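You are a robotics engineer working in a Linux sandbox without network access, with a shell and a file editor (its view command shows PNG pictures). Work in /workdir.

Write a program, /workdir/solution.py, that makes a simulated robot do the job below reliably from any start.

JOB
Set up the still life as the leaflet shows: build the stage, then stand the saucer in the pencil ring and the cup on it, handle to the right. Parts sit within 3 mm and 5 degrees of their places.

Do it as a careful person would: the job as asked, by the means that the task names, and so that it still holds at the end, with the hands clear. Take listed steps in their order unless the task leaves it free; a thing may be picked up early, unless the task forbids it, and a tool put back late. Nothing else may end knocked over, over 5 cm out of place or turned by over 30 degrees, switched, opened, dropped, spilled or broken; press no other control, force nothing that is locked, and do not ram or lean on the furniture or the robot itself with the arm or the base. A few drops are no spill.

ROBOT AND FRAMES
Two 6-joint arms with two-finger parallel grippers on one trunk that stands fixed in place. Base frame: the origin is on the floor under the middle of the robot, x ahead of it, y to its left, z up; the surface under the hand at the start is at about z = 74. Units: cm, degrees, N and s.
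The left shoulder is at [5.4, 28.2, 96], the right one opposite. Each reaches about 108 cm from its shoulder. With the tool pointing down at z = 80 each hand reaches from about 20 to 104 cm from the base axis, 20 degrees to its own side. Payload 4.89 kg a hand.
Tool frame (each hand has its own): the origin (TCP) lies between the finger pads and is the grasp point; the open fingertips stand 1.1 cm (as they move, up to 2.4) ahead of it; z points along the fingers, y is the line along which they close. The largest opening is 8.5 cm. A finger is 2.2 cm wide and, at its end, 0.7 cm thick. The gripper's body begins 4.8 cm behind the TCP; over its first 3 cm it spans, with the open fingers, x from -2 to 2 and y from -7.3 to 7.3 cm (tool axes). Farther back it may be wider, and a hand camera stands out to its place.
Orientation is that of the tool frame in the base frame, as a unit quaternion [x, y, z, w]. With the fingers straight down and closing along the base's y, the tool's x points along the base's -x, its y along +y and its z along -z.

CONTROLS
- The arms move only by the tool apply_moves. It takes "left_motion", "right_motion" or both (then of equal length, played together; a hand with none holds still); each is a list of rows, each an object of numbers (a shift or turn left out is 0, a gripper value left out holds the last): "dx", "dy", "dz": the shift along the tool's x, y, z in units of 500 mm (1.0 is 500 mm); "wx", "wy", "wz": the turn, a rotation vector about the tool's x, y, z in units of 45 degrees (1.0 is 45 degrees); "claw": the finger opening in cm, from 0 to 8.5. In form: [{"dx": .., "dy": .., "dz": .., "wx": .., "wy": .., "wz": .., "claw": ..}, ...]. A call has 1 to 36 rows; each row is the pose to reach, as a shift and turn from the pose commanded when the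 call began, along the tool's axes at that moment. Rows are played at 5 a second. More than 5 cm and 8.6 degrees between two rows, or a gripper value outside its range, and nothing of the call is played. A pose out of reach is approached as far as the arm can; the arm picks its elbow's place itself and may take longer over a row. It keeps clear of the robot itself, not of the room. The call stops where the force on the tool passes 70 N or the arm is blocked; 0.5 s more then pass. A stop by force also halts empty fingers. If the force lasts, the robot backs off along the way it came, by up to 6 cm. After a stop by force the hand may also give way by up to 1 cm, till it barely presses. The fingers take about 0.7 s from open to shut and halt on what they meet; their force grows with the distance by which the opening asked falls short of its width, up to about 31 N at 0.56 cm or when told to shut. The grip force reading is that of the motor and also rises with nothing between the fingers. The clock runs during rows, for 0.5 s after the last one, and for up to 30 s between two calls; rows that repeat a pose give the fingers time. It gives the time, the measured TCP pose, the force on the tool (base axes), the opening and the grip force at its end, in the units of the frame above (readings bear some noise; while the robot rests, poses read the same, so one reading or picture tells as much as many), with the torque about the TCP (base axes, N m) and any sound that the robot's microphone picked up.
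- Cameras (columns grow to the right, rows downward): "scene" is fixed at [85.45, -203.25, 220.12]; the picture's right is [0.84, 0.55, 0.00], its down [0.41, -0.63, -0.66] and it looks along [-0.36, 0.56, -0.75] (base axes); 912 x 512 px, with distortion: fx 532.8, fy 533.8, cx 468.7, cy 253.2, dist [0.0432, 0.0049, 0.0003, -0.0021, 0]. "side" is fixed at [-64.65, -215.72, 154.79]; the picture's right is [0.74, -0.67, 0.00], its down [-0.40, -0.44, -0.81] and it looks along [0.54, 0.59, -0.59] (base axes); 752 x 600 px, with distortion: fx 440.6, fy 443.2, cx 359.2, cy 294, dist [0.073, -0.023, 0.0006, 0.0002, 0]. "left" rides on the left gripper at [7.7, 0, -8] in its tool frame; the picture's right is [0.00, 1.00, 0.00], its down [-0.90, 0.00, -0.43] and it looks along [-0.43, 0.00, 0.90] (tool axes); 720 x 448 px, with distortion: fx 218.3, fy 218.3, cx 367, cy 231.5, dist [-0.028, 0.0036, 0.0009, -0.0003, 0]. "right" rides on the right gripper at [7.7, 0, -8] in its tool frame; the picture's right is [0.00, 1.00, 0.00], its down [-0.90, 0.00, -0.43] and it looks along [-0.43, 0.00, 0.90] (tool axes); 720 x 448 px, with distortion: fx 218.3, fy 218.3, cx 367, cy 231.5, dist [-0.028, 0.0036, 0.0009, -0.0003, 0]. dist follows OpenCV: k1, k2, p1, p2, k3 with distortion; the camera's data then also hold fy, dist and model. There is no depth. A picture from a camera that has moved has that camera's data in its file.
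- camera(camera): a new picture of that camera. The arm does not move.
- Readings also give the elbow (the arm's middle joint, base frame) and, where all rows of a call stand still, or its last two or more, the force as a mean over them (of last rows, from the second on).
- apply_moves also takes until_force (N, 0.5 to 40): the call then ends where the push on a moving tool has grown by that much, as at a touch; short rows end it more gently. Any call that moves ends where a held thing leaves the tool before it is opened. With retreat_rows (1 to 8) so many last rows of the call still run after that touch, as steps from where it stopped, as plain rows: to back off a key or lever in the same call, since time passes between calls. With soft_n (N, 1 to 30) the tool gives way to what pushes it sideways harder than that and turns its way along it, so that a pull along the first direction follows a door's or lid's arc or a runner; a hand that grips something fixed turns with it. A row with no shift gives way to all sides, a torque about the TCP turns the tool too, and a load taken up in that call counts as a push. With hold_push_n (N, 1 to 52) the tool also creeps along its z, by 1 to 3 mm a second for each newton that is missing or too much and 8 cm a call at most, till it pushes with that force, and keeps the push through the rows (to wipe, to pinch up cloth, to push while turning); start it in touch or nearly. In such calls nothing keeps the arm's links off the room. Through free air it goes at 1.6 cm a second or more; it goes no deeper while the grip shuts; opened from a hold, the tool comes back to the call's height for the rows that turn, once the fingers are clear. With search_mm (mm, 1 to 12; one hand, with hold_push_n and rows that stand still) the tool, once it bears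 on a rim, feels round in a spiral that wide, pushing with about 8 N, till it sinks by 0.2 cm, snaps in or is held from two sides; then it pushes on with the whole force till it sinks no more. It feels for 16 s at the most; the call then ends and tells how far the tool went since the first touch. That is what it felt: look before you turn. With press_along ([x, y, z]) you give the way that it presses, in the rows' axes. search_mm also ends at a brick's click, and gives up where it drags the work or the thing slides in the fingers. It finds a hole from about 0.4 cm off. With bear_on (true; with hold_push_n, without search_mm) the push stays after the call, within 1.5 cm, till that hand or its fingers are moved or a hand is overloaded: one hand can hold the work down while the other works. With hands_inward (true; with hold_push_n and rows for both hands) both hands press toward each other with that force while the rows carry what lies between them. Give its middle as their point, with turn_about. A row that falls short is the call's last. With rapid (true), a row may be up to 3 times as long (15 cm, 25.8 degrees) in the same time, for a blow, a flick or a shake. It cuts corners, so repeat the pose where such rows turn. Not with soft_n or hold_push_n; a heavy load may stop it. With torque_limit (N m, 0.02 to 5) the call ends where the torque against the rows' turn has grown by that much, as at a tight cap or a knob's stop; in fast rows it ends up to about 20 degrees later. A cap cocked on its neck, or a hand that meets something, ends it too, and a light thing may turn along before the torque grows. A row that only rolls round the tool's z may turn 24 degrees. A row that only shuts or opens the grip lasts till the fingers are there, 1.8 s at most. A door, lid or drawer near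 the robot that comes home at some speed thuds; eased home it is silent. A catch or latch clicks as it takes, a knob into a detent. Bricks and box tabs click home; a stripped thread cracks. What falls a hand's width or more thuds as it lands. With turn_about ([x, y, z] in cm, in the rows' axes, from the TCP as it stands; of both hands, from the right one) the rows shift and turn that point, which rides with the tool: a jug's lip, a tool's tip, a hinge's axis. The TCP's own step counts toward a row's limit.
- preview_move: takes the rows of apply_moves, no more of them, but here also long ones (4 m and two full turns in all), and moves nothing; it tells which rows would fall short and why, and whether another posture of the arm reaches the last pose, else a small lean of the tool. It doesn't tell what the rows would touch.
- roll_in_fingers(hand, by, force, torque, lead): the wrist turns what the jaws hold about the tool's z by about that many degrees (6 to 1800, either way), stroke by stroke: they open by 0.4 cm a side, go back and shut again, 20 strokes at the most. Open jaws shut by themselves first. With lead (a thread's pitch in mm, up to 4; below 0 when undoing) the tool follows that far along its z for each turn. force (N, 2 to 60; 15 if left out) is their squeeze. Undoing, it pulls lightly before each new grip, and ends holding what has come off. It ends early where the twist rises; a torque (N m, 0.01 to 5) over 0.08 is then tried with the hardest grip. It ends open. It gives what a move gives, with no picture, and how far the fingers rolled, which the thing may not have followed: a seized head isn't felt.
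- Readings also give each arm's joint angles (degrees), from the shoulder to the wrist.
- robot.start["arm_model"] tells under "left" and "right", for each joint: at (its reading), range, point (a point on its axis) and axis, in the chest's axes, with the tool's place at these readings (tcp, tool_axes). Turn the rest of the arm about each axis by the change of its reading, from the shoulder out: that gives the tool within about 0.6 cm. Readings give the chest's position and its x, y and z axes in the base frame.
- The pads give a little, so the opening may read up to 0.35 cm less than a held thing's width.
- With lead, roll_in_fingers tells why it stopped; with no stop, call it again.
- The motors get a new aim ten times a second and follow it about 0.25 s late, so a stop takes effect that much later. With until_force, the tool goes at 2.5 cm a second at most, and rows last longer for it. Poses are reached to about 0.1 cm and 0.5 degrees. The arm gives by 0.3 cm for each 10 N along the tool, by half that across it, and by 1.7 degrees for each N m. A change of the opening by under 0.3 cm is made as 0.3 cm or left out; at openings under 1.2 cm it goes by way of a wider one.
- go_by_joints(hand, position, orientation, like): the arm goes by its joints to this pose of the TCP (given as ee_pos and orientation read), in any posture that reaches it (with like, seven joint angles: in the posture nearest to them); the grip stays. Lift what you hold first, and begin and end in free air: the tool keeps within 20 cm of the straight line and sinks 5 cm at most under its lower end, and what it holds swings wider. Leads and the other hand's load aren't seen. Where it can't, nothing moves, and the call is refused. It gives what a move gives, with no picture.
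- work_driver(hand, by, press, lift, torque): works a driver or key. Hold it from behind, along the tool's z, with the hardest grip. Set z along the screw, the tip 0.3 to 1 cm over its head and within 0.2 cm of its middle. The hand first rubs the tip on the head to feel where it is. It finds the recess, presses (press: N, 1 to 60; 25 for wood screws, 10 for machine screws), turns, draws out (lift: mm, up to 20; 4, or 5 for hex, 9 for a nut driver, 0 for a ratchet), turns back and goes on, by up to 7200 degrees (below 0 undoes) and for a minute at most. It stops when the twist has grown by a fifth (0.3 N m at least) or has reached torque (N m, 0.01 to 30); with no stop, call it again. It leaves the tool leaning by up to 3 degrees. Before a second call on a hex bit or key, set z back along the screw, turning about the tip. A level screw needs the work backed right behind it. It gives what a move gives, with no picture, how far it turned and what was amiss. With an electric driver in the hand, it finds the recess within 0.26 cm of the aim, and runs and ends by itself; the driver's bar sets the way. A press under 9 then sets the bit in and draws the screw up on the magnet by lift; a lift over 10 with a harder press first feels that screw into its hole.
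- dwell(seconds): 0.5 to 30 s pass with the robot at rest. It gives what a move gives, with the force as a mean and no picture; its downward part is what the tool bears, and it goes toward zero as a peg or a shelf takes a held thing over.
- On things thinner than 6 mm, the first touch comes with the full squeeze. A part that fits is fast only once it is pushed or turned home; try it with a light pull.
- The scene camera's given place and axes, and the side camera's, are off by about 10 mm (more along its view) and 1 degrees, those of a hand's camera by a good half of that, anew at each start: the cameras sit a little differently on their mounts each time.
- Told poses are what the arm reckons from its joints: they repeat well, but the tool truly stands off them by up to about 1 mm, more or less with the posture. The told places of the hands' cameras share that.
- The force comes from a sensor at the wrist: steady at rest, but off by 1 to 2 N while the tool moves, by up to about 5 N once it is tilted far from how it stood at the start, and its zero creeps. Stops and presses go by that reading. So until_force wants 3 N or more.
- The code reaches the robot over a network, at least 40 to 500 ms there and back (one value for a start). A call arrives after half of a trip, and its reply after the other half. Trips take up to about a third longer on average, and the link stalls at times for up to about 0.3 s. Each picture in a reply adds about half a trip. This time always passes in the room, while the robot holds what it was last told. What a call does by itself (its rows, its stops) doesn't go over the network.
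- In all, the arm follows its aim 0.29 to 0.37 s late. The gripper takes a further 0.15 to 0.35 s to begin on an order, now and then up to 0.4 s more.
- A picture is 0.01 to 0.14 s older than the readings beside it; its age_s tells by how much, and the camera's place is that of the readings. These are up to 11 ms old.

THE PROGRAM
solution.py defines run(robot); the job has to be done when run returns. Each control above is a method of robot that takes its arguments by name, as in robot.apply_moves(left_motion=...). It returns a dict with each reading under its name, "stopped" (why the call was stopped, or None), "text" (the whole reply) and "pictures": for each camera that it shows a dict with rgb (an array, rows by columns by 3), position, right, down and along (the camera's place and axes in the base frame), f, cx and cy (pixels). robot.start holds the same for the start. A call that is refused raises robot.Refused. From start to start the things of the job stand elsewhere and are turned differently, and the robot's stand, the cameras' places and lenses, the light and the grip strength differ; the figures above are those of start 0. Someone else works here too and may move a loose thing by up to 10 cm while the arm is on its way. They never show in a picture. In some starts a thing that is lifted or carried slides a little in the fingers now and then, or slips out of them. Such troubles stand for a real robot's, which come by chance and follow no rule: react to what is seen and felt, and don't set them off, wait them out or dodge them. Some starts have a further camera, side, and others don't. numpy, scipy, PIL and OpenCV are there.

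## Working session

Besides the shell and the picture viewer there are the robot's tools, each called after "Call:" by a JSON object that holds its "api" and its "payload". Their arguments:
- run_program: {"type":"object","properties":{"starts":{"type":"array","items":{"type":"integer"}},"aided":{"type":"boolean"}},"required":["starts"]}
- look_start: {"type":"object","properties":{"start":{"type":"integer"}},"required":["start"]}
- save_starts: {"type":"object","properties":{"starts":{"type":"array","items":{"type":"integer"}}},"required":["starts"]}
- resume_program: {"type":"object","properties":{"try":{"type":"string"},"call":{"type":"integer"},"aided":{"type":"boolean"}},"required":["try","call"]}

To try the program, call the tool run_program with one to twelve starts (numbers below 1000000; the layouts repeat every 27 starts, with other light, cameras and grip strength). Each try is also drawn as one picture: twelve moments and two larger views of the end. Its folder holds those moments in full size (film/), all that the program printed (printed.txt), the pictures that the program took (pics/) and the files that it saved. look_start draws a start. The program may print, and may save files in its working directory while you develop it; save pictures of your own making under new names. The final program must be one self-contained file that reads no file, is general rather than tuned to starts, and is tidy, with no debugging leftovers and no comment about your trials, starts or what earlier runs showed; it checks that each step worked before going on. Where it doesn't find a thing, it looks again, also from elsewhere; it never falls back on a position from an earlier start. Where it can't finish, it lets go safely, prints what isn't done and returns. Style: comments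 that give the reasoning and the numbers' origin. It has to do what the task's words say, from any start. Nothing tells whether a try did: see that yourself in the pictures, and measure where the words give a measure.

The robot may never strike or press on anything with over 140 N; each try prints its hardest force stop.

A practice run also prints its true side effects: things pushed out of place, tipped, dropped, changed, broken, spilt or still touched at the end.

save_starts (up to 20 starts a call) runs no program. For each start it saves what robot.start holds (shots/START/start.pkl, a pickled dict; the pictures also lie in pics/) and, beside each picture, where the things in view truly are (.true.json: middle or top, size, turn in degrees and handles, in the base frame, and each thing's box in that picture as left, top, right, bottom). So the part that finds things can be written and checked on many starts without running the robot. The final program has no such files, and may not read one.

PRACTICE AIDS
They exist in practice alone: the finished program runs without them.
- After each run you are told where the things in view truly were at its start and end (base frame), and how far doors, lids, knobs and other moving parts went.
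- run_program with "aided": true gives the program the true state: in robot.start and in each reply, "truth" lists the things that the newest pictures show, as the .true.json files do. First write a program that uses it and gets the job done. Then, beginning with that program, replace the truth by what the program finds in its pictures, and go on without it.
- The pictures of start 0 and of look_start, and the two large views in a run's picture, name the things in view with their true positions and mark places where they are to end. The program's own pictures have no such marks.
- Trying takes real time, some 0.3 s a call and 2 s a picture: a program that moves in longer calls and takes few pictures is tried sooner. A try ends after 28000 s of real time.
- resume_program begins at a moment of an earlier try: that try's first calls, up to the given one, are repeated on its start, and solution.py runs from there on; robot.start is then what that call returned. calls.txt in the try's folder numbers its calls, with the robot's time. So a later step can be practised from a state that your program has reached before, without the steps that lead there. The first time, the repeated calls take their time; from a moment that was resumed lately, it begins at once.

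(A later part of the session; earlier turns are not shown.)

```bash
cd /workdir; cat src/c_vision.py
```

```text
# --------------------------------------------------------------------------------- vision

GAMMA = 1.8     # from grey levels to light, as the cameras' blurred edges show it


def widen(mask, by):
    return cv2.dilate(mask.view(np.uint8), np.ones((2 * by + 1, 2 * by + 1), np.uint8)) > 0


class Lens:
    """From a camera's frame to its pixels and back, with OpenCV's distortion."""

    def __init__(self, picture):
        self.focus = np.array([picture["f"], picture.get("fy", picture["f"])])
        self.centre = np.array([picture["cx"], picture["cy"]])
        self.dist = np.array(picture.get("dist", np.zeros(5)), float)
        self.size = np.array(picture["rgb"].shape[1::-1])
        columns, rows = np.meshgrid(*(np.arange(1.5, n + 1.5, 4) for n in self.size))
        self.coarse_rays = self.rays(np.dstack([columns, rows]))

    def rays(self, pixels):
        flat = ((pixels - self.centre) / self.focus).reshape(-1, 1, 2)
        flat = cv2.undistortPoints(flat, np.eye(3), self.dist).reshape(pixels.shape)
        return unit(np.concatenate([flat, np.ones_like(flat[..., :1])], -1))

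    def pixels(self, points):
        """Points behind the camera come out far outside the picture."""
        x, y, z = np.moveaxis(points, -1, 0)
        z = np.maximum(z, 0.3 * np.hypot(x, y) + 1e-9)
        x, y = x / z, y / z
        k1, k2, p1, p2, k3 = self.dist
        r2 = x * x + y * y
        scale = 1 + r2 * (k1 + r2 * (k2 + r2 * k3)) + 2 * (p1 * y + p2 * x)
        return np.stack([x * scale + p2 * r2, y * scale + p1 * r2], -1) * self.focus + self.centre

    def holds(self, pixels, border=3):
        column, row = pixels[..., 0], pixels[..., 1]
        return ((np.minimum(column, row) > border) & (column < self.size[0] - 1 - border)
                & (row < self.size[1] - 1 - border))

    def look_up(self, image, pixels, coarseness=1):
        index = (np.clip(pixels + 0.5, 0, self.size - 1) / coarseness).astype(int)
        return image[index[..., 1], index[..., 0]]

    def depth_of(self, centres, radii):
        """A coarse picture of how far off the nearest of some spheres is."""
        ahead = centres[:, 2] > -radii
        centres, radii = centres[ahead], radii[ahead]
        along = (self.coarse_rays @ centres.T).astype(np.float32)
        hit = (along > 0) & (along ** 2 > length(centres) ** 2 - radii ** 2)
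        return np.where(hit, along - radii, np.inf).min(2)

    def shows(self, points, depth):
        """Which points lie in the picture and in front of such spheres."""
        pixels = self.pixels(points)
        return self.holds(pixels) & (length(points) < self.look_up(depth, pixels, 4))


class View:
    """A hand camera's picture, with where it was taken from and what the arms hide in it."""

    def __init__(self, arm, other, picture):
        self.arm, self.lens, self.told = arm, arm.lens, told_pose(picture)
        self.rgb = cv2.GaussianBlur(np.asarray(picture["rgb"], np.float32), (0, 0), 0.6)
        self.nudge = np.eye(4)      # how far the arm's reckoning is off in this posture
        (own, own_radii), (far, far_radii) = (a.spheres(a.pose, a.gap) for a in (arm, other))
        centres = apply(inverse(self.pose), np.vstack([own[0, :-2], far[0]]))
        self.arm_depth = self.lens.depth_of(centres, np.r_[own_radii[:-2], far_radii] + 0.15)
        self.masks = self.sort_colours()

    @property
    def pose(self):
        return self.told @ self.arm.mount @ self.nudge

    @property
    def eye(self):
        return place(self.pose)

    def pixels(self, points):
        return self.lens.pixels(apply(inverse(self.pose), points))

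    def shows(self, points):
        return self.lens.shows(apply(inverse(self.pose), points), self.arm_depth)

    def meet(self, rays, height):
        """Where rays of the camera's frame come down to a height."""
        rays = rays @ self.pose[:3, :3].T
        return self.eye + rays * ((height - self.eye[2]) / np.minimum(rays[..., 2], -1e-3))[..., None]

    def sort_colours(self):
        """A mask for each material.

        The tones are log(R/G), log(G/B) and log(G), less those of the grey work board, which
        takes out the camera's cast and exposure. The limits lie between the materials' tones.
        """
        red, green, blue = cv2.split(np.log(cv2.GaussianBlur(self.rgb, (0, 0), 0.6) + 4))
        tones = np.dstack([red - green, green - blue, green])
        if self.arm.grey is None:
            # The board is by far the largest thing of a neutral colour under the hand.
            below = self.meet(self.lens.coarse_rays, BENCH_Z) - place(self.arm.pose)
            coarse = tones[::4, ::4][length(below[..., :2]) < 28]
            neutral = coarse[(np.abs(coarse[:, :2]) < 0.22).all(1) & (coarse[:, 2] > 4)]
            if len(neutral) < 300:
                raise Trouble("the work board is not in view")
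            some = RANDOM.choice(neutral, 300)
            alike = (np.abs(some - some[:, None]) < [0.02, 0.02, 0.15]).all(2)
            self.arm.grey = np.median(some[alike[alike.sum(1).argmax()]], 0)
        u, v, light = cv2.split(tones - self.arm.grey)
        warmth, redness = u + v, u - v
        ground = (np.hypot(u, v) < 0.03) | (np.hypot(u - 0.2, v - 0.3) < 0.03)
        ground &= np.abs(light) < 0.35
        if ground.sum() > 5000:
            light -= np.median(light[ground])
        black = (light < -0.95) & (warmth < 0.48)
        pale = (warmth < 0.26) & (v < 0.16) & ~black
        white = pale & (light > 0.21)
        bench = (np.abs(warmth - 0.5) < 0.14) & (redness < -0.06) & (light > -0.6)
        grey = (np.abs(warmth) < 0.085) & (np.abs(redness) < 0.07) & ~white & ~black
        # Where the board's edge blurs into the bench, it has the tone of china in the shade.
        seam = widen(bench, 3) & widen(~widen(~grey, 1), 3)
        return dict(
            black=black & (u > 0.03), white=white, bench=bench, grey=grey,
            stone=white | pale & ~grey & ~seam & (warmth > 0) & (np.abs(redness) < 0.07),
            orange=(warmth > 1.0) & (redness > 0.05),
            brown=(warmth > 0.22) & (warmth <= 1.0) & (redness > -0.025) & (light < 0.05) & ~black,
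            pine=(warmth > 0.6) & (redness < -0.04))

    def cover(self, things):
        """The pixels that things take up, with a margin."""
        image = np.zeros(self.rgb.shape[:2], np.uint8)
        for thing in things:
            points = apply(inverse(self.pose), thing.hull)
            points = points[points[:, 2] > 0.3 * length(points)]
            if len(points) > 2:
                cv2.fillConvexPoly(image, cv2.convexHull(self.lens.pixels(points).astype(np.int32)), 1)
        return widen(image, 3)


class Edges:
    """What a view shows across a thing's model edges, up to `reach` pixels to either side."""

    def __init__(self, view, thing, solids, reach):
        eye, axes = view.eye, thing.pose[:3, :3].T
        point, along, side, kind = thing.shape.outline(apply(inverse(thing.pose), eye))
        point, along, side = apply(thing.pose, point), along @ axes, side @ axes
        sight = unit(eye - point)
        clear = point + 0.1 * sight + 0.02 * side * (kind != MARK)[:, None]
        seen = view.shows(point) & (np.abs((along * sight).sum(1)) < 0.985) & ~solids.hide(eye, clear)
        self.view, self.thing, self.point, self.kind = view, thing, point[seen], kind[seen]
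        self.offsets = np.arange(-reach, reach + 0.1, 0.5)
        if not seen.any():
            return
        pixel = view.pixels(self.point)
        slope = (view.pixels(self.point[:, None] + 0.01 * np.eye(3)) - pixel[:, None]) / 0.01
        tangent = unit((along[seen, :, None] * slope).sum(1))
        normal = tangent[:, ::-1] * [1, -1]
        normal *= np.where(((side[seen, :, None] * slope).sum(1) * normal).sum(1) < 0, -1, 1)[:, None]
        # Pixels along the normal for each cm that the point shifts.
        self.gain = (slope * normal[:, None]).sum(2)
        steps = np.arange(-reach - 2.5, reach + 2.6, 0.5)
        self.scan(pixel[:, None] + steps[:, None] * normal[:, None], tangent[:, None])

    def scan(self, path, tangent):
        """Find the steps in colour along the paths, and how well each suits its edge (0 to 1)."""
        def sample(image, at):
            return cv2.remap(image, at.astype(np.float32), None, cv2.INTER_LINEAR,
                             borderMode=cv2.BORDER_REPLICATE)

        rgb = sum(sample(self.view.rgb, path + k * tangent) for k in (-1, 0, 1)) / 3
        # The lens blurs light, not grey levels, so the steepest place is sought in light.
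        light = (rgb / 255) ** GAMMA
        steep = length(light[:, 6:-2] - light[:, 2:-6])
        before, here, after = steep[:, :-2], steep[:, 1:-1], steep[:, 2:]
        self.fine = 0.25 * (after - before) / np.maximum(2 * here - before - after, 1e-9)
        change = np.log(rgb[:, 7:-3] + 25) - np.log(rgb[:, 3:-7] + 25)
        contrast = (change ** 2).sum(2)
        self.merit = ((here > before) & (here >= after)) * contrast / (contrast + 0.12 ** 2)
        own = sample(self.view.masks[self.thing.shape.colour].view(np.uint8), path)
        inside, outside = np.maximum(own[:, :-10], own[:, 2:-8]), own[:, 10:]
        self.merit *= np.choose(self.kind[:, None], [
            change.sum(2) < 0, (0.3 + 0.7 * inside) * (1 - 0.4 * outside), 0.4])

    def rates(self, centre):
        """Pixels that each edge moves for a cm of shift and a degree of turn about a centre."""
        return np.c_[self.gain, np.radians(np.cross(self.point - centre, self.gain))]

    def nearest(self, width):
        """For each edge the best step near it: its offset in pixels and its merit."""
        best = (self.merit * np.exp(-0.5 * (self.offsets / width) ** 2)).argmax(1)
        rows = np.arange(len(best))
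        return self.offsets[best] + np.clip(self.fine[rows, best], -0.3, 0.3), self.merit[rows, best]


def edges_of(things, views, scene, reach):
    solids = scene.screens()
    found = (Edges(view, thing, solids, reach) for view in views for thing in things)
    return [edges for edges in found if len(edges.point)]


def support(things, views, scene):
    """How well the views bear out the things' poses (0 to 1), and on how many edge points."""
    merits = [np.zeros(0)]
    for edges in edges_of(things, views, scene, 2):
        offset, merit = edges.nearest(1.0)
        merits.append((merit * np.exp(-0.5 * offset ** 2))[edges.kind != CREASE])
    merits = np.concatenate(merits)
    return merits.sum() / (len(merits) + 5), len(merits)


class Body:
    """Things that move as one in a fit, and how unsure their pose is (cm and degrees)."""

    def __init__(self, things, sideways, upward, tilt, yaw, centre=None):
        self.things = things
        self.centre = things[0].middle if centre is None else centre
        self.doubt = np.array([sideways, sideways, upward, tilt, tilt, yaw], float) + 1e-3
        self.moved = np.zeros(6)

    def move(self, step):
        motion = shift(step[:3]) @ turn(step[3:], self.centre)
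        for thing in self.things:
            thing.pose = motion @ thing.pose
        self.centre = self.centre + step[:3]
        self.moved += step

    def snap(self, views, scene, reach=18):
        """Move to where most edges meet a step, by a random search that narrows down."""
        found = edges_of(self.things, views, scene, reach)
        if not found:
            return
        merit = np.pad(np.vstack([edges.merit for edges in found]), ((0, 0), (12, 12)))
        rates = 2 * np.vstack([edges.rates(self.centre) for edges in found])
        keep = RANDOM.permutation(len(merit))[:500]
        merit, rates = merit[keep].astype(np.float32), rates[keep].astype(np.float32)
        columns = merit.shape[1]
        best = np.zeros((1, 6))
        for scale in 0.7 ** np.arange(9):
            width = 2 + 4 * scale
            soft = np.minimum(cv2.GaussianBlur(merit, (25, 1), width) * 2.5 * width, 1).ravel()
            steps = np.vstack([best, RANDOM.choice(best, 500)
                               + RANDOM.normal(size=(500, 6)) * self.doubt * scale])
            index = np.clip(steps.astype(np.float32) @ rates.T + columns / 2, 0, columns - 1)
            score = soft[index.astype(np.int32) + columns * np.arange(len(merit))].mean(1)
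            score -= 0.003 * (((steps + self.moved) / self.doubt) ** 2).sum(1)
            best = steps[np.argsort(-score)[:15]]
        self.move(best[0])


def fit(bodies, views, scene, snap=True):
    """Fit the bodies' edges to the views, by robust Gauss-Newton steps.

    Each view may be off by what the arm's reckoning allows (0.5 mm, 0.1 degree). Things seen
    in one picture share that error, so their poses against each other come out much finer.
    """
    for body in bodies if snap else ():
        body.snap(views, scene)
    doubt = np.concatenate([body.doubt for body in bodies] + [[0.05] * 3 + [0.1] * 3] * len(views))
    nudges = np.zeros((len(views), 6))
    for width in (2.0, 1.4, 1.0, 0.8):
        matrix = np.diag(doubt ** -2)
        pull = -matrix @ np.concatenate([body.moved for body in bodies] + list(nudges))
        for i, body in enumerate(bodies):
            for edges in edges_of(body.things, views, scene, 4):
                offset, merit = edges.nearest(width)
                rates = np.zeros((len(offset), len(doubt) // 6, 6))
                rates[:, i] = edges.rates(body.centre)
                in_camera = edges.rates(edges.view.eye).reshape(-1, 3) @ edges.view.pose[:3, :3]
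                rates[:, len(bodies) + views.index(edges.view)] = -in_camera.reshape(-1, 6)
                rates = rates.reshape(len(offset), -1)
                weighted = rates.T * merit / (1 + (offset / width) ** 2) ** 2
                matrix += weighted @ rates
                pull += weighted @ offset
        steps = np.linalg.solve(matrix, pull).reshape(-1, 6)
        for body, step in zip(bodies, steps):
            body.move(step)
        nudges += steps[len(bodies):]
        for view, nudge in zip(views, nudges):
            view.nudge = shift(nudge[:3]) @ turn(nudge[3:])
    supports = [support(body.things, views, scene)[0] for body in bodies]
    for view in views:
        view.nudge = np.eye(4)
    return supports


class Silhouette:
    """Where a view shows a colour that none of the known things accounts for."""

    WAYS = ring(16)[:, :2].T

    def __init__(self, view, colour, scene, sought):
        self.view = view
        known = [t for t in scene.known() if t is not sought]
        # Blurred edges of the orange panel look brown, and china is white or stone by its light.
        family = {"any", colour, dict(white="stone", stone="white", brown="orange").get(colour)}
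        alike = [t for t in known if family & {t.shape.colour, *t.shape.patches}]
        taken = view.cover(alike) | ~view.cover([scene.bench])
        arms = np.isfinite(view.arm_depth).repeat(4, 0).repeat(4, 1)[:len(taken), :taken.shape[1]]
        self.unsure = taken | arms | view.cover(t for t in known if t in scene.parts)
        # Thin streaks count only next to a solid patch, as the cup's handle is.
        mask = view.masks[colour] & ~taken
        mask &= widen(~widen(~mask, 2), 25 if colour == "stone" else 4)
        self.spots = np.argwhere(mask)[:, ::-1].astype(float)
        self.gap, self.blob = cv2.distanceTransformWithLabels((~mask).view(np.uint8), cv2.DIST_L2, 3)
        self.extents = np.full((self.blob.max() + 1, 16), -np.inf)
        rim = mask & widen(~mask, 1)
        np.maximum.at(self.extents, self.blob[rim], np.argwhere(rim)[:, ::-1] @ self.WAYS)

    def misfit(self, points, whole):
        """For each set of points, the share that lies off the colour: in sight, and hidden.

        A point counts in full from 1.5 cm off. Colour that sticks out beyond the points counts
        too, if they stand for the whole thing.
        """
        lens, local = self.view.lens, apply(inverse(self.view.pose), points)
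        pixels = lens.pixels(local)
        scale = np.abs(local[..., 2]).mean(1, keepdims=True) / lens.focus[0] / 1.5
        off = np.where(lens.holds(pixels), np.minimum(1, lens.look_up(self.gap, pixels) * scale), 1)
        hidden = lens.look_up(self.unsure, pixels) | ~lens.holds(pixels)
        cost = (off * ~hidden).mean(1)
        if whole:
            centre = pixels.mean(1)
            beyond = self.extents[lens.look_up(self.blob, centre)] - (pixels @ self.WAYS).max(1)
            on_blob = lens.look_up(self.gap, centre) * scale[:, 0] < 1
            cost += on_blob * np.clip((beyond - 1) * scale, 0, 0.5).mean(1)
        return cost, (off * hidden).mean(1)


def climb(poses, cost, lever, may_tilt):
    """Improve the best of the poses by ever smaller random steps; the worst drop out."""
    costs = cost(poses)
    for scale in 1.5 * 0.84 ** np.arange(15):
        poses = poses[np.argsort(costs)[:int(5 + 14 * scale)]]
        tries = np.repeat(poses, 24, 0)
        steps = RANDOM.normal(size=(len(tries), 6)) * scale * (RANDOM.random((len(tries), 6)) < 0.5)
        steps[::24] = 0
        axes = tries[:, :3, :3]
        if may_tilt:
            turned = axes @ rotations(np.degrees(steps[:, 3:] / lever))
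        else:
            turned = rotations(np.degrees(steps[:, 3:] * Z / lever.max())) @ axes
        tries = frames(turned, place(tries) + (axes @ steps[:, :3, None])[..., 0])
        table = cost(tries).reshape(-1, 24)
        poses, costs = tries[24 * np.arange(len(table)) + table.argmin(1)], table.min(1)
    return poses[np.argsort(costs)]


def guesses(thing, views, scene, may_tilt):
    """Poses at which the thing would show its colours where the views do.

    There is one for each way in which it can lie on a level top, and one in which it may lean.
    """
    shape, middle = thing.shape, thing.shape.middle
    hull = spread(shape.hull, 48)
    clues = [(Silhouette(view, colour, scene, thing), points - middle)
             for colour, points in (shape.patches or {shape.colour: hull}).items() for view in views]
    ground = solids_of(t for t in scene.known() if t not in (thing, scene.backdrop))
    hull = hull[:24] - middle
    lever = np.maximum(length(hull[:, None] * (1 - np.eye(3))).max(0), 2)

    def cost(poses):
        afloat = np.abs(ground.distance(carried(poses, hull)).min(1))
        wrong, hidden = np.swapaxes([clue.misfit(carried(poses, points), not shape.patches)
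                                     for clue, points in clues], 0, 1)
        # No view may speak against the pose, and one at least has to show the thing.
        return ((wrong + 0.05 * hidden).mean(0) + 0.6 * (wrong + hidden).min(0)
                + 0.06 * np.maximum(afloat - 0.1, 0) + ~scene.on_bench(place(poses)))

    def seeds(rest, clue):
        count = 1500 // len(views)
        height = BENCH_Z + RANDOM.choice([0, BOARD_HEIGHT], count) - apply(rest, hull)[:, 2].min()
        at = clue.view.meet(clue.view.lens.rays(RANDOM.choice(clue.spots, count)), height)
        return frames(rotations(RANDOM.uniform(0, 360, (count, 1)) * Z) @ rest[:3, :3], at)

    telling = [clue for clue, _ in clues[-len(views):] if len(clue.spots)]
    if not telling:
        return []
    groups = [climb(np.concatenate([seeds(rest, clue) for clue in telling]), cost, lever, False)
              for rest in shape.rests]
    groups.append(climb(np.concatenate(groups), cost, lever, may_tilt))
    best = np.array([poses[0] for poses in groups])
    return list(best[cost(best) < 0.55] @ shift(-middle))


def seek(thing, views, scene, may_tilt=True):
    """Find a thing anywhere in the views, set its pose and tell how well that is borne out."""
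    def fitted(pose):
        thing.pose = pose
        quality, = fit([Body([thing], 0.5, 0.4, 8 * may_tilt, 8)], views, scene)
        return quality, thing.pose

    def as_it_is(pose):
        thing.pose = pose
        return support([thing], views, scene)[0], pose

    def best(results, count):
        return sorted(results, key=lambda result: -result[0])[:count]

    earlier = [] if thing.pose is None else [thing.pose]
    results = best(map(fitted, earlier + guesses(thing, views, scene, may_tilt)), 2)
    doubles = [as_it_is(pose @ double) for _, pose in results for double in thing.shape.doubles]
    results += [fitted(pose) for _, pose in best(doubles, 4)] + [(0.0, None)]
    (quality, thing.pose), = best(results, 1)
    return quality


def has_gone(thing, views, scene):
    """Whether the views look at the thing's known place and do not show its colour there."""
    shape, screens = thing.shape, scene.screens(without=[thing])
    inner = shape.middle + 0.7 * (spread(shape.hull, 20) - shape.middle)
    hits = []
    for view, (colour, points) in itertools.product(views, (shape.patches or {shape.colour: inner}).items()):
        points = apply(thing.pose, points)
        points = points[view.shows(points) & ~screens.hide(view.eye, points) & (length(points - view.eye) < 60)]
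        hits.extend(view.lens.look_up(widen(view.masks[colour], 3), view.pixels(points)))
    return len(hits) > 10 and np.mean(hits) < 0.6


def pose_error(pose, goal, shape):
    """How far the thing's farthest point is from where the nearest twin of the goal has it."""
    points = apply(pose, shape.hull)
    return min(((length(points - apply(goal @ twin, shape.hull)).max(), goal @ twin)
                for twin in shape.twins), key=lambda result: result[0])


def calibrate(arm, sightings):
    """Set the camera's mount from the floor's pose as each of several views has it.

    The floor lies level and still, so the mount is the one that makes all views agree.
    Returns the floor's pose and each view's remaining error in pixels.
    """
    marks = np.vstack([SOCKETS, PENCIL_RING + 9 * ring(12)])
    seen = [view.pixels(apply(pose, marks)) for view, pose in sightings]

    def unpack(x):
        return shift(x[:3]) @ turn(x[3:6]), level(x[6:9], x[9])

    def errors(x):
        mount, floor = unpack(x)
        return np.array([arm.lens.pixels(apply(inverse(view.told @ mount) @ floor, marks)) - pixels
                         for (view, _), pixels in zip(sightings, seen)])

    last = sightings[-1][1]
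    # The mount is off by about 0.5 cm and 0.5 degree, which is worth a pixel of error.
    x = least_squares(lambda x: np.r_[errors(x).ravel(), x[:6]], np.r_[np.zeros(6), place(last), yaw_of(last)],
                      loss="soft_l1").x
    arm.mount, floor = unpack(x)
    return floor, np.sqrt((errors(x) ** 2).mean((1, 2)))


def rectangle(views, colour, allowed=None):
    """The rectangle on the bench's level that holds all large patches of a colour.

    Its pose has the long side as x, toward the robot's right.
    """
    x, y = np.mgrid[30:140, -100:100]
    grid = np.dstack([x, y, np.full(x.shape, BENCH_Z + BOARD_HEIGHT / 2)])
    image = np.any([view.lens.look_up(view.masks[colour], view.pixels(grid)) & view.shows(grid)
                    for view in views], 0)
    if allowed:
        image &= allowed(grid, margin=3)
    image = cv2.morphologyEx(image.view(np.uint8), cv2.MORPH_OPEN, np.ones((3, 3), np.uint8))
    _, labels, stats, _ = cv2.connectedComponentsWithStats(image)
    large = (labels > 0) & (stats[labels, cv2.CC_STAT_AREA] > 60)
    if large.sum() < 800:
        raise Trouble("the bench and the work board are not in view")
    corners = cv2.boxPoints(cv2.minAreaRect(grid[large][:, :2].astype(np.float32)))
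    short, long = sorted([corners[1] - corners[0], corners[2] - corners[1]], key=length)
    yaw = np.degrees(np.arctan2(long[1], long[0])) % 180 - 180
    return level([*corners.mean(0), BENCH_Z], yaw), length(long) / 2, length(short) / 2


class Scene:
    """All that stands before the robot, as far as it has been found."""

    def __init__(self):
        self.bench = Thing("bench", Shape("bench"))
        self.board = Thing("work board", board_shape())
        self.backdrop = Thing("shirt and leaflet", backdrop_shape())
        self.floor = Thing("stage floor", floor_shape())
        self.posts = [Thing("post", post_shape()) for _ in SOCKETS]
        self.back_panel = Thing("orange back panel", panel_shape(18.2, "orange"))
        self.side_panel = Thing("black side panel", panel_shape(14.2, "black"))
        self.long_rail = Thing("long cap rail", rail_shape(SPAN_X, lap_below=True))
        self.short_rail = Thing("short cap rail", rail_shape(SPAN_Y, lap_below=False))
        self.saucer = Thing("saucer", saucer_shape())
        self.cup = Thing("cup", cup_shape())
        self.parts = [*self.posts, self.back_panel, self.side_panel, self.long_rail,
                      self.short_rail, self.saucer, self.cup]
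        self.mounted = []   # the parts that are in their places

    def known(self):
        things = [self.bench, self.board, self.backdrop, self.floor, *self.parts]
        return [thing for thing in things if thing.pose is not None]

    def stage(self):
        return [self.floor, *self.mounted]

    def loose(self):
        return [part for part in self.parts if part not in self.mounted]

    def wall(self):
        """The bench's left end stands against a wall."""
        return self.bench.pose @ shift(-(self.bench.shape.boxes[0][1][0] + 11) * X), [10, 150, 150]

    def seats(self, part):
        """Where the leaflet has a part, in the floor's frame; a post may take any free socket."""
        if part in self.posts:
            sockets = zip(SOCKETS, apply(self.floor.pose, SOCKETS))
            return [shift(local) for local, at in sockets
                    if all(length(post.at - at) > 2 for post in self.mounted)]
        return [{self.back_panel: shift(SPAN_Y * Y),
                 self.side_panel: level(-SPAN_X * X, 90),
                 self.long_rail: shift([0, SPAN_Y, POST_HEIGHT]),
                 self.short_rail: level([-SPAN_X, 0, POST_HEIGHT], -90),
                 self.saucer: shift(PENCIL_RING),
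                 self.cup: shift(PENCIL_RING + SAUCER_WELL * Z)}[part]]

    def goals(self, part):
        return [self.floor.pose @ seat @ twin for seat in self.seats(part) for twin in part.shape.twins]

    def settle(self, thing):
        """A low thing that is within 3.5 mm of lying flat on a top does lie flat on it."""
        axes = np.vstack([thing.pose[:3, :3].T, -thing.pose[:3, :3].T])
        flat = turn(swing(axes[axes[:, 2].argmax()], Z), thing.middle) @ thing.pose
        hull = apply(flat, thing.shape.hull)
        if np.ptp(hull[:, 2]) < 5.5 and length(hull - thing.hull).max() < 0.35:
            drops = self.board.at[2] + np.array([-BOARD_HEIGHT, 0, FLOOR_HEIGHT]) - hull[:, 2].min()
            drop = min(drops, key=abs)
            thing.pose = shift(drop * Z) @ flat if abs(drop) < 0.35 else thing.pose

    def screens(self, without=()):
        """What can hide an edge: all but the slabs of bench and board, which lie under all."""
        return Solids(box for thing in self.known() if thing not in (self.backdrop, *without)
                      for box in thing.boxes()[thing in (self.bench, self.board):])

    def on_bench(self, points, margin=0.0):
        local = apply(inverse(self.bench.pose), points)[..., :2]
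        return (np.abs(local) < self.bench.shape.boxes[0][1][:2] - margin).all(-1)

    def find_ground(self, views):
        self.bench.pose, half_x, half_y = rectangle(views, "bench")
        self.bench.shape = Shape("bench")
        self.bench.shape.block([-half_x, -half_y, -4], [half_x, half_y, 0], edges=False)
        self.board.pose = shift(BOARD_HEIGHT * Z) @ rectangle(views, "grey", self.on_bench)[0]
        fit([Body([self.board], 1.5, 0.3, 0, 1.5)], views, self)
        self.backdrop.pose = self.board.pose
```

```bash
cd /workdir; cat src/e_hands.py; cat dev/tail.py dev/lg.sh dev/show.py
```

```text
# ---------------------------------------------------------------------- moving and looking

FOUND = 0.35    # a right pose has 0.4 to 0.9 of its edges borne out, a wrong one 0.3 at most


class Hands:
    """Moves the arms clear of the scene, and takes pictures."""

    def __init__(self, robot):
        self.robot, self.scene = robot, Scene()
        self.arms = [Arm(name, robot.start) for name in ("left", "right")]

    def other(self, arm):
        return self.arms[arm is self.arms[0]]

    def room(self, arm, other_poses=()):
        return Room(self.scene, arm, other=self.other(arm), other_poses=other_poses)

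    def call(self, arm, rows, **options):
        """Play rows and take the readings. Returns why the call stopped, or None."""
        try:
            reply = self.robot.apply_moves(**{arm.name + "_motion": rows}, **options)
        except self.robot.Refused as refusal:
            raise Trouble(f"a move was refused: {refusal}") from refusal
        for each in self.arms:
            each.read(reply)
        load, stopped = arm.load, reply["stopped"]
        if load and ("left the tool" in str(stopped) or arm.gap < load.shape.width / 2 - 0.3):
            arm.load = load.pose = None
            raise Trouble(f"the {load.name} has slipped out of the fingers")
        return stopped

    def play(self, arm, poses, **options):
        """Move through poses. Returns why the arm stopped short, or None."""
        while len(poses):
            steps = inverse(arm.pose) @ poses[:34]
            turns = Rotation.from_matrix(steps[:, :3, :3]).as_rotvec(degrees=True)
            count = np.argmax(np.r_[length(turns) > 160, True])
            rows = [dict(zip(("dx", "dy", "dz", "wx", "wy", "wz"), row))
                    for row in np.c_[place(steps) / 50, turns / 45][:count].tolist()]
            # Two rows at rest let the arm catch up, so that readings and pictures are steady.
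            stopped = self.call(arm, rows + 2 * rows[-1:], **options)
            if stopped or effort(arm.pose, poses[count - 1]) > 1.6:
                return stopped or "it fell short"
            poses = poses[count:]
        return None

    def move(self, arm, goal, step, **options):
        """Go straight to a pose, by `step` cm a row."""
        return self.play(arm, arm.line(arm.pose, goal, step), **options)

    def grip(self, arm, opening):
        self.call(arm, [{"claw": opening}] * 4)

    def go(self, room, goal):
        """Go to a pose by a clear way; False if there is none."""
        arm = room.arm
        legs = room.route(goal, step=2.5 if arm.load else 4.0)
        if not legs:
            return False
        # A row at rest at each bend keeps the arm from cutting the corner.
        stopped = self.play(arm, np.concatenate([part for leg in legs for part in (leg, leg[-1:])]))
        if stopped:
            raise Trouble(f"the {arm.name} arm stopped on its way: {stopped}")
        return True

    def travel(self, arm, goal):
        if not self.go(self.room(arm), goal):
            if not self.other(arm).load:
                self.park(self.other(arm))
            if not self.go(self.room(arm), goal):
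                raise Trouble(f"there is no clear way for the {arm.name} arm")

    def park(self, arm):
        """Take a hand up and back to its own side, from where it overlooks the bench."""
        rest = tool_pose([62, 38 * arm.side, BENCH_Z + 38])
        if effort(arm.pose, rest) > 2 and not self.go(self.room(arm), rest):
            self.move(arm, shift(5 * Z) @ arm.pose @ shift(-4 * Z), 0.5, until_force=12)
            self.go(self.room(arm), rest)

    def view(self, arm):
        return View(arm, self.other(arm), self.robot.camera(camera=arm.name)["pictures"][arm.name])

    def look(self, arm, points, count, distances, elevations, through=(), earlier=(), keep_clear=()):
        """Take up to `count` pictures of some points, each from another side."""
        views = []
        for _ in range(count):
            room = self.room(arm, keep_clear)
            for pose in room.viewpoints(points, self.scene.screens(without=through),
                                        [*earlier, *views], distances, elevations):
                if self.go(room, pose):
                    views.append(self.view(arm))
                    break
        return views

    def look_at(self, arm, thing, count, distances, elevations, earlier=()):
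        self.park(self.other(arm))
        return self.look(arm, spread(thing.hull, 16), count, distances, elevations, [thing], earlier)

    def overview(self, number):
        """A picture from high up by each hand: from the front, from the back or from the side."""
        x, y, height, yaw, lean = [(74, 24, 38, 0, (0, 0)), (84, 32, 31, -150, (22, 0)),
                                   (68, 38, 34, -70, (10, -15))][number % 3]
        for arm in self.arms:
            pose = tool_pose([x, y * arm.side, BENCH_Z + height], yaw * arm.side, (lean[0], lean[1] * arm.side))
            if self.scene.board.pose is None:
                self.move(arm, pose, 4.0)
            else:
                self.go(self.room(arm), self.room(arm).within_reach(pose))
        return [self.view(arm) for arm in self.arms]


class Surveyor(Hands):
    """Finds the things and keeps their poses up to date."""

    def survey(self):
        scene, views = self.scene, []
        for number in range(3):
            try:
                views += self.overview(number)
                scene.find_ground(views)
            except Trouble as trouble:
                print("looking again:", trouble)
                continue
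            if seek(scene.floor, views, scene, may_tilt=False) > FOUND:
                break
        else:
            raise Trouble("the stage floor was not found")
        self.find_racked(views)
        for arm in self.arms:
            self.calibrate(arm)
        views = self.overview(1) + self.overview(0)
        fit([Body([scene.board], 1.0, 0.3, 0, 1.0)], views, scene)
        # The floor lies on the board, and its height is known far better.
        scene.board.pose[2, 3] = scene.floor.at[2] - FLOOR_HEIGHT
        scene.bench.pose[2, 3] = scene.board.at[2] - BOARD_HEIGHT
        scene.backdrop.pose = scene.board.pose
        self.find_racked(views)
        self.update(views)

    def find_racked(self, views):
        """Posts and panels are first looked for in the board's rack and stands."""
        scene = self.scene
        racked = [shift([x, 10, 2.1]) for x in (-25, -32, -39)]
        racked += [shift([31, 12.9, 0]), level([-19.9, -5, 0], 90)]
        for part, pose in zip(scene.parts, racked):
            part.pose = scene.board.pose @ pose
        for part in scene.parts[:len(racked)]:
            fit([Body([part], 0.4, 0.1, 2, 1.5, centre=part.at)], views, scene)

    def calibrate(self, arm):
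        """Measure how a camera sits on its hand, from six views of the floor."""
        scene, floor, sightings = self.scene, self.scene.floor, []
        for _ in range(16):
            for view in self.look_at(arm, floor, 1, (22, 36), (50, 88), [view for view, _ in sightings]):
                before = floor.pose
                if fit([Body([floor], 0.8, 0.8, 1.0, 1.5)], [view], scene)[0] > 0.6:
                    sightings.append((view, floor.pose))
                    floor.pose = before
                else:
                    floor.pose = before
                    if has_gone(floor, [view], scene):
                        self.find_stage([view])
                        sightings = []
            if len(sightings) >= 6:
                mount = arm.mount
                pose, errors = calibrate(arm, sightings)
                if errors.max() < 0.5:
                    floor.pose = pose
                    return
                # The views disagree, so one is wrong or the floor was moved between them.
                arm.mount = mount
                del sightings[errors.argmax()]
        raise Trouble(f"the {arm.name} camera could not be calibrated")

    def update(self, views):
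        """Find those loose parts again that have been moved, or are not known."""
        scene = self.scene
        lying = [part for part in scene.loose() if all(arm.load is not part for arm in self.arms)]
        for part in lying:
            if part.pose is not None and has_gone(part, views, scene):
                part.pose = None
        for part in lying:
            if part.pose is None and seek(part, views, scene) < FOUND:
                part.pose = None

    def find_stage(self, views):
        """Measure where the floor stands with all that is on it, seeking it if it was moved."""
        scene, floor = self.scene, self.scene.floor
        stage = scene.stage()
        if fit([Body(stage, 0.4, 0.03, 0, 1.5)], views, scene)[0] > FOUND and not has_gone(floor, views, scene):
            return
        before, poses = floor.pose, [thing.pose for thing in stage]
        for thing in scene.mounted:
            thing.pose = None
        found = seek(floor, views, scene, may_tilt=False) > FOUND
        motion = floor.pose @ inverse(before) if found else np.eye(4)
        for thing, pose in zip(stage, poses):
            thing.pose = motion @ pose
        if not found:
            raise Trouble("the stage is not in sight")

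    def inspect(self, part):
        """Measure a loose part from close by, after looking round for it if need be."""
        scene, views = self.scene, []
        for number in range(3):
            if part.pose is None:
                views += self.overview(number)
                self.update(views)
        if part.pose is None:
            raise Trouble(f"the {part.name} was not found")
        arm = self.arms[int(part.middle[1] < 0)]
        if np.ptp(part.hull[:, 2]) > 14:
            views = self.look_at(arm, part, 2, (22, 30), (30, 70))
            quality, = fit([Body([part], 0.3, 0.05, 2, 1.5, centre=part.at)], views, scene)
        else:
            # Low views show at which end a rail has its lap, and how a cup lies.
            views = self.look_at(arm, part, 3, (16, 23), (32, 70))
            quality = 0
        if quality < FOUND and seek(part, views, scene) < FOUND:
            part.pose = None
            raise Trouble(f"the {part.name} is not where it was")
        scene.settle(part)
        pose = part.pose
        self.update(views)
        part.pose = pose



# ---- dev only
import pickle as _pk, time as _tm, traceback as _tb, builtins as _bi
np.set_printoptions(precision=2,suppress=True,linewidth=200)
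_L=dict(views=[],fits=[]); _S=dict(truth={},tilts={},calls=0,clock=0,b=None); _F=open('dev.txt','w'); _OUT=[]
def _log(*a): _bi.print('[%d %.0f]'%(_S['calls'],_S['clock']),*a,file=_F,flush=True)
def print(*a):
    _log('PRINT',*a); t=' '.join(map(str,a))
    if 'from its place' not in t: _OUT.append('[%d] '%_S['calls']+t)
def _names(sc): return dict(board=sc.board,bench=sc.bench,floor=sc.floor,post0=sc.posts[0],post1=sc.posts[1],post2=sc.posts[2],orange=sc.back_panel,black=sc.side_panel,long=sc.long_rail,short=sc.short_rail,saucer=sc.saucer,cup=sc.cup)
def _state():
    b=_S['b']; N=_names(b.scene)
    return dict(poses={k:None if t.pose is None else t.pose.copy() for k,t in N.items()},mounted=[k for m in b.scene.mounted for k,t in N.items() if t is m],bench=b.scene.bench.shape.boxes,
      arms={a.name:dict(pose=a.pose,gap=a.gap,mount=a.mount,grey=a.grey,hold=a.hold,load=[k for k,t in N.items() if t is a.load]) for a in b.arms},call=_S['calls'],truth=_S.get('raw'))
def _err(t):
    if t.pose is None or not _S.get('raw'): return ''
    k=[k for k,x in _names(_S['b'].scene).items() if x is t][0]; P=truth_poses(_S['raw'])
    c=[p for n,p in P.items() if n[:4]==k[:4]]
    if not c: return k+' ?'
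    g=pose_error(t.pose,min(c,key=lambda p:length(place(p)-t.at)),t.shape)[1]
    return '%s err %s %s'%(k,t.middle-apply(g,t.shape.middle),turn_between(g,t.pose).round(1))
class _Robot:
    def __init__(s,r): s.r=r; s.start=r.start; s.Refused=r.Refused
    def __getattr__(s,n):
        def f(**k):
            _S['calls']+=1; r=getattr(s.r,n)(**k); _S['clock']=r.get('clock',_S['clock'])
            if n=='camera': _S['raw']=r.get('truth')
            if n=='apply_moves':
                h='left' if 'left_motion' in k else 'right'; rows=k[h+'_motion']; o={a:b for a,b in k.items() if 'motion' not in a}
                snd=[l for l in r['text'].splitlines() if 'sound' in l.lower() or 'microph' in l.lower()]
                if o or r['stopped'] or 'claw' in rows[0] or snd: _log('  ',h[0],len(rows),o or rows[0].get('claw',''),np.array(r[h+'_ee_pos']),'F',np.array(r[h+'_wrist_force']),'T',np.array(r[h+'_ft_torque']),'gap',r[h+'_finger_gap'],(r['stopped'] or '')[:60],*snd)
            return r
        return f
def _wrap(cls,name,before=None,after=None):
    f=getattr(cls,name)
    def g(self,*a,**k):
        if before: before(self,*a,**k)
        r=f(self,*a,**k)
        if after: after(self,r,*a,**k)
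        return r
    setattr(cls,name,g)
def _v(self,v,arm): v.call=_S['calls']; _L['views'].append(dict(_state(),hand=arm.name))
_wrap(Hands,'view',after=_v)
_fit=fit
def fit(bodies,views,scene,**k):
    if _S.get('seek'): return _fit(bodies,views,scene,**k)
    st=_state(); r=_fit(bodies,views,scene,**k); N=_names(scene)
    _L['fits'].append(dict(before=st,after=_state(),views=[v.call for v in views],bodies=[([k for t in b.things for k in N if N[k] is t],b.doubt) for b in bodies]))
    _log('fit#%d'%(len(_L['fits'])-1),[v.call for v in views],np.array(r),*[_err(b.things[0]) or b.things[0].name for b in bodies[:2]]); return r
_seek=seek
def seek(thing,views,scene,*a,**k):
    st=_state(); _S['seek']=1; r=_seek(thing,views,scene,*a,**k); _S['seek']=0; N=_names(scene)
    _L['fits'].append(dict(before=st,after=_state(),views=[v.call for v in views],bodies=[([k for k in N if N[k] is thing],None)]))
    _log('seek#%d'%(len(_L['fits'])-1),thing.name,[v.call for v in views],round(r,2),_err(thing)); return r
_wrap(Builder,'__init__',after=lambda s,r,*a:_S.update(b=s))
_wrap(Builder,'mount',before=lambda s,p,*a:_log('=== mount',p.name))
_wrap(Builder,'turn_floor',before=lambda s,*a:_log('=== turn floor'))
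_wrap(Builder,'restage',before=lambda s,p,*a:print('restage',p.name))
_wrap(Builder,'grasp',before=lambda s,arm,p,tool,hold:_log('grasp',arm.name,place(tool),'z',tool[:3,2],'x',tool[:3,0],'skew %.0f'%length(turn_between(tool@hold,p.pose))))
_wrap(Builder,'align',after=lambda s,r,arm,pose,pt,*a:_log('  aligned',(apply(arm.load.pose,pt)-apply(pose,pt))@pose[:3,:3],'at',apply(pose,pt)))
_run=run
def run(robot):
    t0=_tm.process_time()
    _L['start']={k:v for k,v in robot.start.items() if k!='pictures'}; _L['start']['pictures']={n:{k:v for k,v in p.items() if k!='rgb'} for n,p in robot.start['pictures'].items()}
    try: _run(_Robot(robot))
    except Exception: print(_tb.format_exc()[-900:])
    _pk.dump(_L,open('log.pkl','wb'))
    _bi.print('\n'.join(_OUT[-14:])); _bi.print('calls',_S['calls'],'pics',len(_L['views']),'cpu %.0f'%(_tm.process_time()-t0))
#!/bin/sh
# lg.sh run from to
awk -v a=$2 -v b=$3 '{n=substr($1,2)+0; if(n>=a&&n<=b) print}' /workdir/runs/$1*/dev.txt | sed "s/{'until_force': \([0-9.]*\)}/uf\1/; s/^\[\([0-9]*\) [0-9]*\]/\1/" | tr -s ' ' | cut -c1-${4:-150}
# show.py run size full|crop fit...
exec(open('/workdir/dev/vis.py').read())
R=Run(sys.argv[1]); size=int(sys.argv[2]); crop=sys.argv[3]=='crop'; ims=[]
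for i in sys.argv[4:]:
    if i[0]=='v': V=[R.view(int(i[1:]))]; th=[]
    else: V,th,F=R.fit(int(i))
    for v in V:
        im=overlay(v,th,R.sc,3,crop,size if crop else None)
        if not crop or im.shape[:2]!=(size,size): im=cv2.resize(im,(size,size if crop else size*448//720),interpolation=cv2.INTER_AREA)
        cv2.putText(im,f'{i}:{v.call}',(3,14),0,.5,(255,255,0)); ims.append(im)
sheet(ims,'/tmp/v/a.png',min(len(ims),1440//size))
```

```bash
cd /workdir; cat dev/vis.py dev/tp.py; ls runs/010_start23; ls runs/010_start23/pics | wc -l; ls runs/010_start23/pics | head -20; head -12 runs/010_start23/calls.txt | cut -c1-200
```

```text
import pickle,time,sys,glob
for f in sorted(glob.glob('/workdir/src/[abcd]_*.py')): exec(compile(open(f).read(),f,'exec'))
exec(open('/workdir/dev/tp.py').read())
np.set_printoptions(precision=2,suppress=True,linewidth=170)
def mkthings():
    c=Scene()
    return c,dict(board=c.board,floor=c.floor,post0=c.posts[0],post1=c.posts[1],post2=c.posts[2],orange=c.back_panel,black=c.side_panel,long=c.long_rail,short=c.short_rail,saucer=c.saucer,cup=c.cup)
def load(s):
    d=pickle.load(open(f'/workdir/runs/009_start{s}/log.pkl','rb'))
    for p in d['start']['pictures'].values(): p['rgb']=np.zeros((448,720,3))
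    P={};tl={}
    for T in [d['start']['truth']]+[e['truth'] for e in d['log']]:
        q=truth_poses(T); tl.update(truth_tilts(T))
        if 'post2' not in q: q={k:v for k,v in q.items() if not k.startswith('post')}
        P.update(q)
    arms={n:Arm(n,d['start']) for n in('left','right')}; V=[]
    for e in d['log']:
        for n in arms: arms[n].pose,arms[n].gap=e['arms'][n]
        p=e['pic']; p['rgb']=cv2.imdecode(p['png'],1)
        v=View(arms[e['hand']],arms['left' if e['hand']=='right' else 'right'],p); v.tag=e['tag']; V.append(v)
    return arms,V,P,tl
def overlay(view,things,scene,scale=2,crop=True,size=None):
    im=cv2.resize(view.rgb[:,:,::-1].astype(np.uint8),None,fx=scale,fy=scale,interpolation=cv2.INTER_CUBIC); allp=[]
    for e in edges_of([t for t in things if t.pose is not None],[view],scene,2):
        off,m=e.nearest(1.); px=(view.pixels(e.point)+.5)*scale-.5; allp.append(px)
        for p,o,mm,k in zip(px,off,m,e.kind):
            g=mm*np.exp(-.5*o*o)/(.4 if k==CREASE else 1)
            cv2.circle(im,(int(p[0]*16),int(p[1]*16)),18,(0,255,0) if g>.5 else (0,255,255) if g>.2 else (255,0,255),-1,cv2.LINE_AA,4)
    if crop and allp:
        p=np.vstack(allp); c=(p.min(0)+p.max(0))/2; h=np.ptp(p,axis=0).max()/2+10*scale
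        im=cv2.getRectSubPix(im,(int(2*h),int(2*h)),(float(int(c[0]))+(.5 if int(2*h)%2==0 else 0),float(int(c[1]))+(.5 if int(2*h)%2==0 else 0)))
    if size: im=cv2.resize(im,(size,size),interpolation=cv2.INTER_AREA)
    return im
def sheet(ims,out,cols):
    ims=list(ims)+[ims[0]*0]*(-len(ims)%cols)
    cv2.imwrite(out,np.vstack([np.hstack(ims[i:i+cols]) for i in range(0,len(ims),cols)]))
def err(t,P):
    if t.pose is None: return None
    g=pose_error(t.pose,P,t.shape)[1]
    return np.r_[t.middle-apply(g,t.shape.middle),turn_between(g,t.pose)]
import json,os
class Run:
    def __init__(s,name):
        s.dir=glob.glob(f'/workdir/runs/{name}')[0] if glob.glob(f'/workdir/runs/{name}') else glob.glob(f'/workdir/runs/{name}*')[0]; s.L=pickle.load(open(s.dir+'/log.pkl','rb'))
        for p in s.L['start']['pictures'].values(): p['rgb']=np.zeros((448,720,3))
        s.arms={n:Arm(n,s.L['start']) for n in('left','right')}; s.sc,s.T=mkthings(); s.T['bench']=s.sc.bench
        s.V={v['call']:v for v in s.L['views']}
    def set(s,st):
        for k,p in st['poses'].items(): s.T[k].pose=p
        s.sc.backdrop.pose=s.sc.board.pose; s.sc.mounted=[s.T[k] for k in st['mounted']]
        if st['bench']:
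            h=st['bench'][0][1]; s.sc.bench.shape=Shape('bench'); s.sc.bench.shape.block([-h[0],-h[1],-4],[h[0],h[1],0],edges=False)
        for n,a in st['arms'].items():
            A=s.arms[n]; A.pose,A.gap,A.mount,A.grey,A.hold=a['pose'],a['gap'],a['mount'],a['grey'],a['hold']; A.load=s.T[a['load'][0]] if a['load'] else None
    def view(s,c):
        st=s.V[c]; s.set(st); h=st['hand']; f=f'{s.dir}/pics/{c:03d}_{h}'
        p=json.load(open(f+'.json')); p['rgb']=cv2.imread(f+'.png')[:,:,::-1]
        v=View(s.arms[h],s.arms['left' if h=='right' else 'right'],p); v.call=c; return v
    def fit(s,i,when='after'):
        F=s.L['fits'][i]; V=[s.view(c) for c in F['views']]; s.set(F[when]); return V,[s.T[k] for b in F['bodies'] for k in b[0]],F
# truth -> model poses (dev only); needs the src names in scope
def truth_poses(T):
    out={}; posts=[]
    for t in T:
        n=t['name']; c=np.array(t.get('centre',[0,0,0]),float); y=t.get('yaw',0)
        if n=='stage floor': out['floor']=level(c+Z,y)
        elif n=='grooved post': posts.append(level(c-7.6*Z,y))
        elif 'orange' in n: out['orange']=level(c-7.4*Z,y)
        elif 'black' in n: out['black']=level(c-7.4*Z,y)
        elif 'long' in n: out['long']=level(c-.7*Z,y)
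        elif 'short' in n: out['short']=level(c-.7*Z,y-90)
        elif 'saucer' in n: out['saucer']=level(c-1.05*Z,y)
        elif 'cup' in n: out['cup']=level(c-2.6*Z,y)@shift(-1.2*X)
        elif 'board' in n: out['board']=level(c-.5*Z,y)
    for i,p in enumerate(posts): out['post%d'%i]=p
    return out
def truth_tilts(T):
    k={'stage floor':'floor','orange back panel':'orange','black side panel':'black','long cap rail':'long','short cap rail':'short','small saucer':'saucer','small coffee cup':'cup'}
    return {k[t['name']]:t['tilt'] for t in T if t['name'] in k}
calls.txt
dev.txt
film
film.png
log.pkl
pics
printed.txt
solution.py
244
000_left.json
000_left.png
000_right.json
000_right.png
000_scene.json
000_scene.png
000_side.json
000_side.png
004_left.json
004_left.png
005_right.json
005_right.png
009_left.json
009_left.png
011_left.json
011_left.png
015_left.json
015_left.png
018_left.json
018_left.png
1 4.1 s apply_moves
2 6.7 s apply_moves
3 7.0 s camera
4 7.7 s camera
5 11.1 s apply_moves
6 13.6 s apply_moves
7 14.0 s camera
8 17.9 s apply_moves
9 18.3 s camera
10 24.2 s apply_moves
11 28.4 s apply_moves
12 28.7 s camera
```

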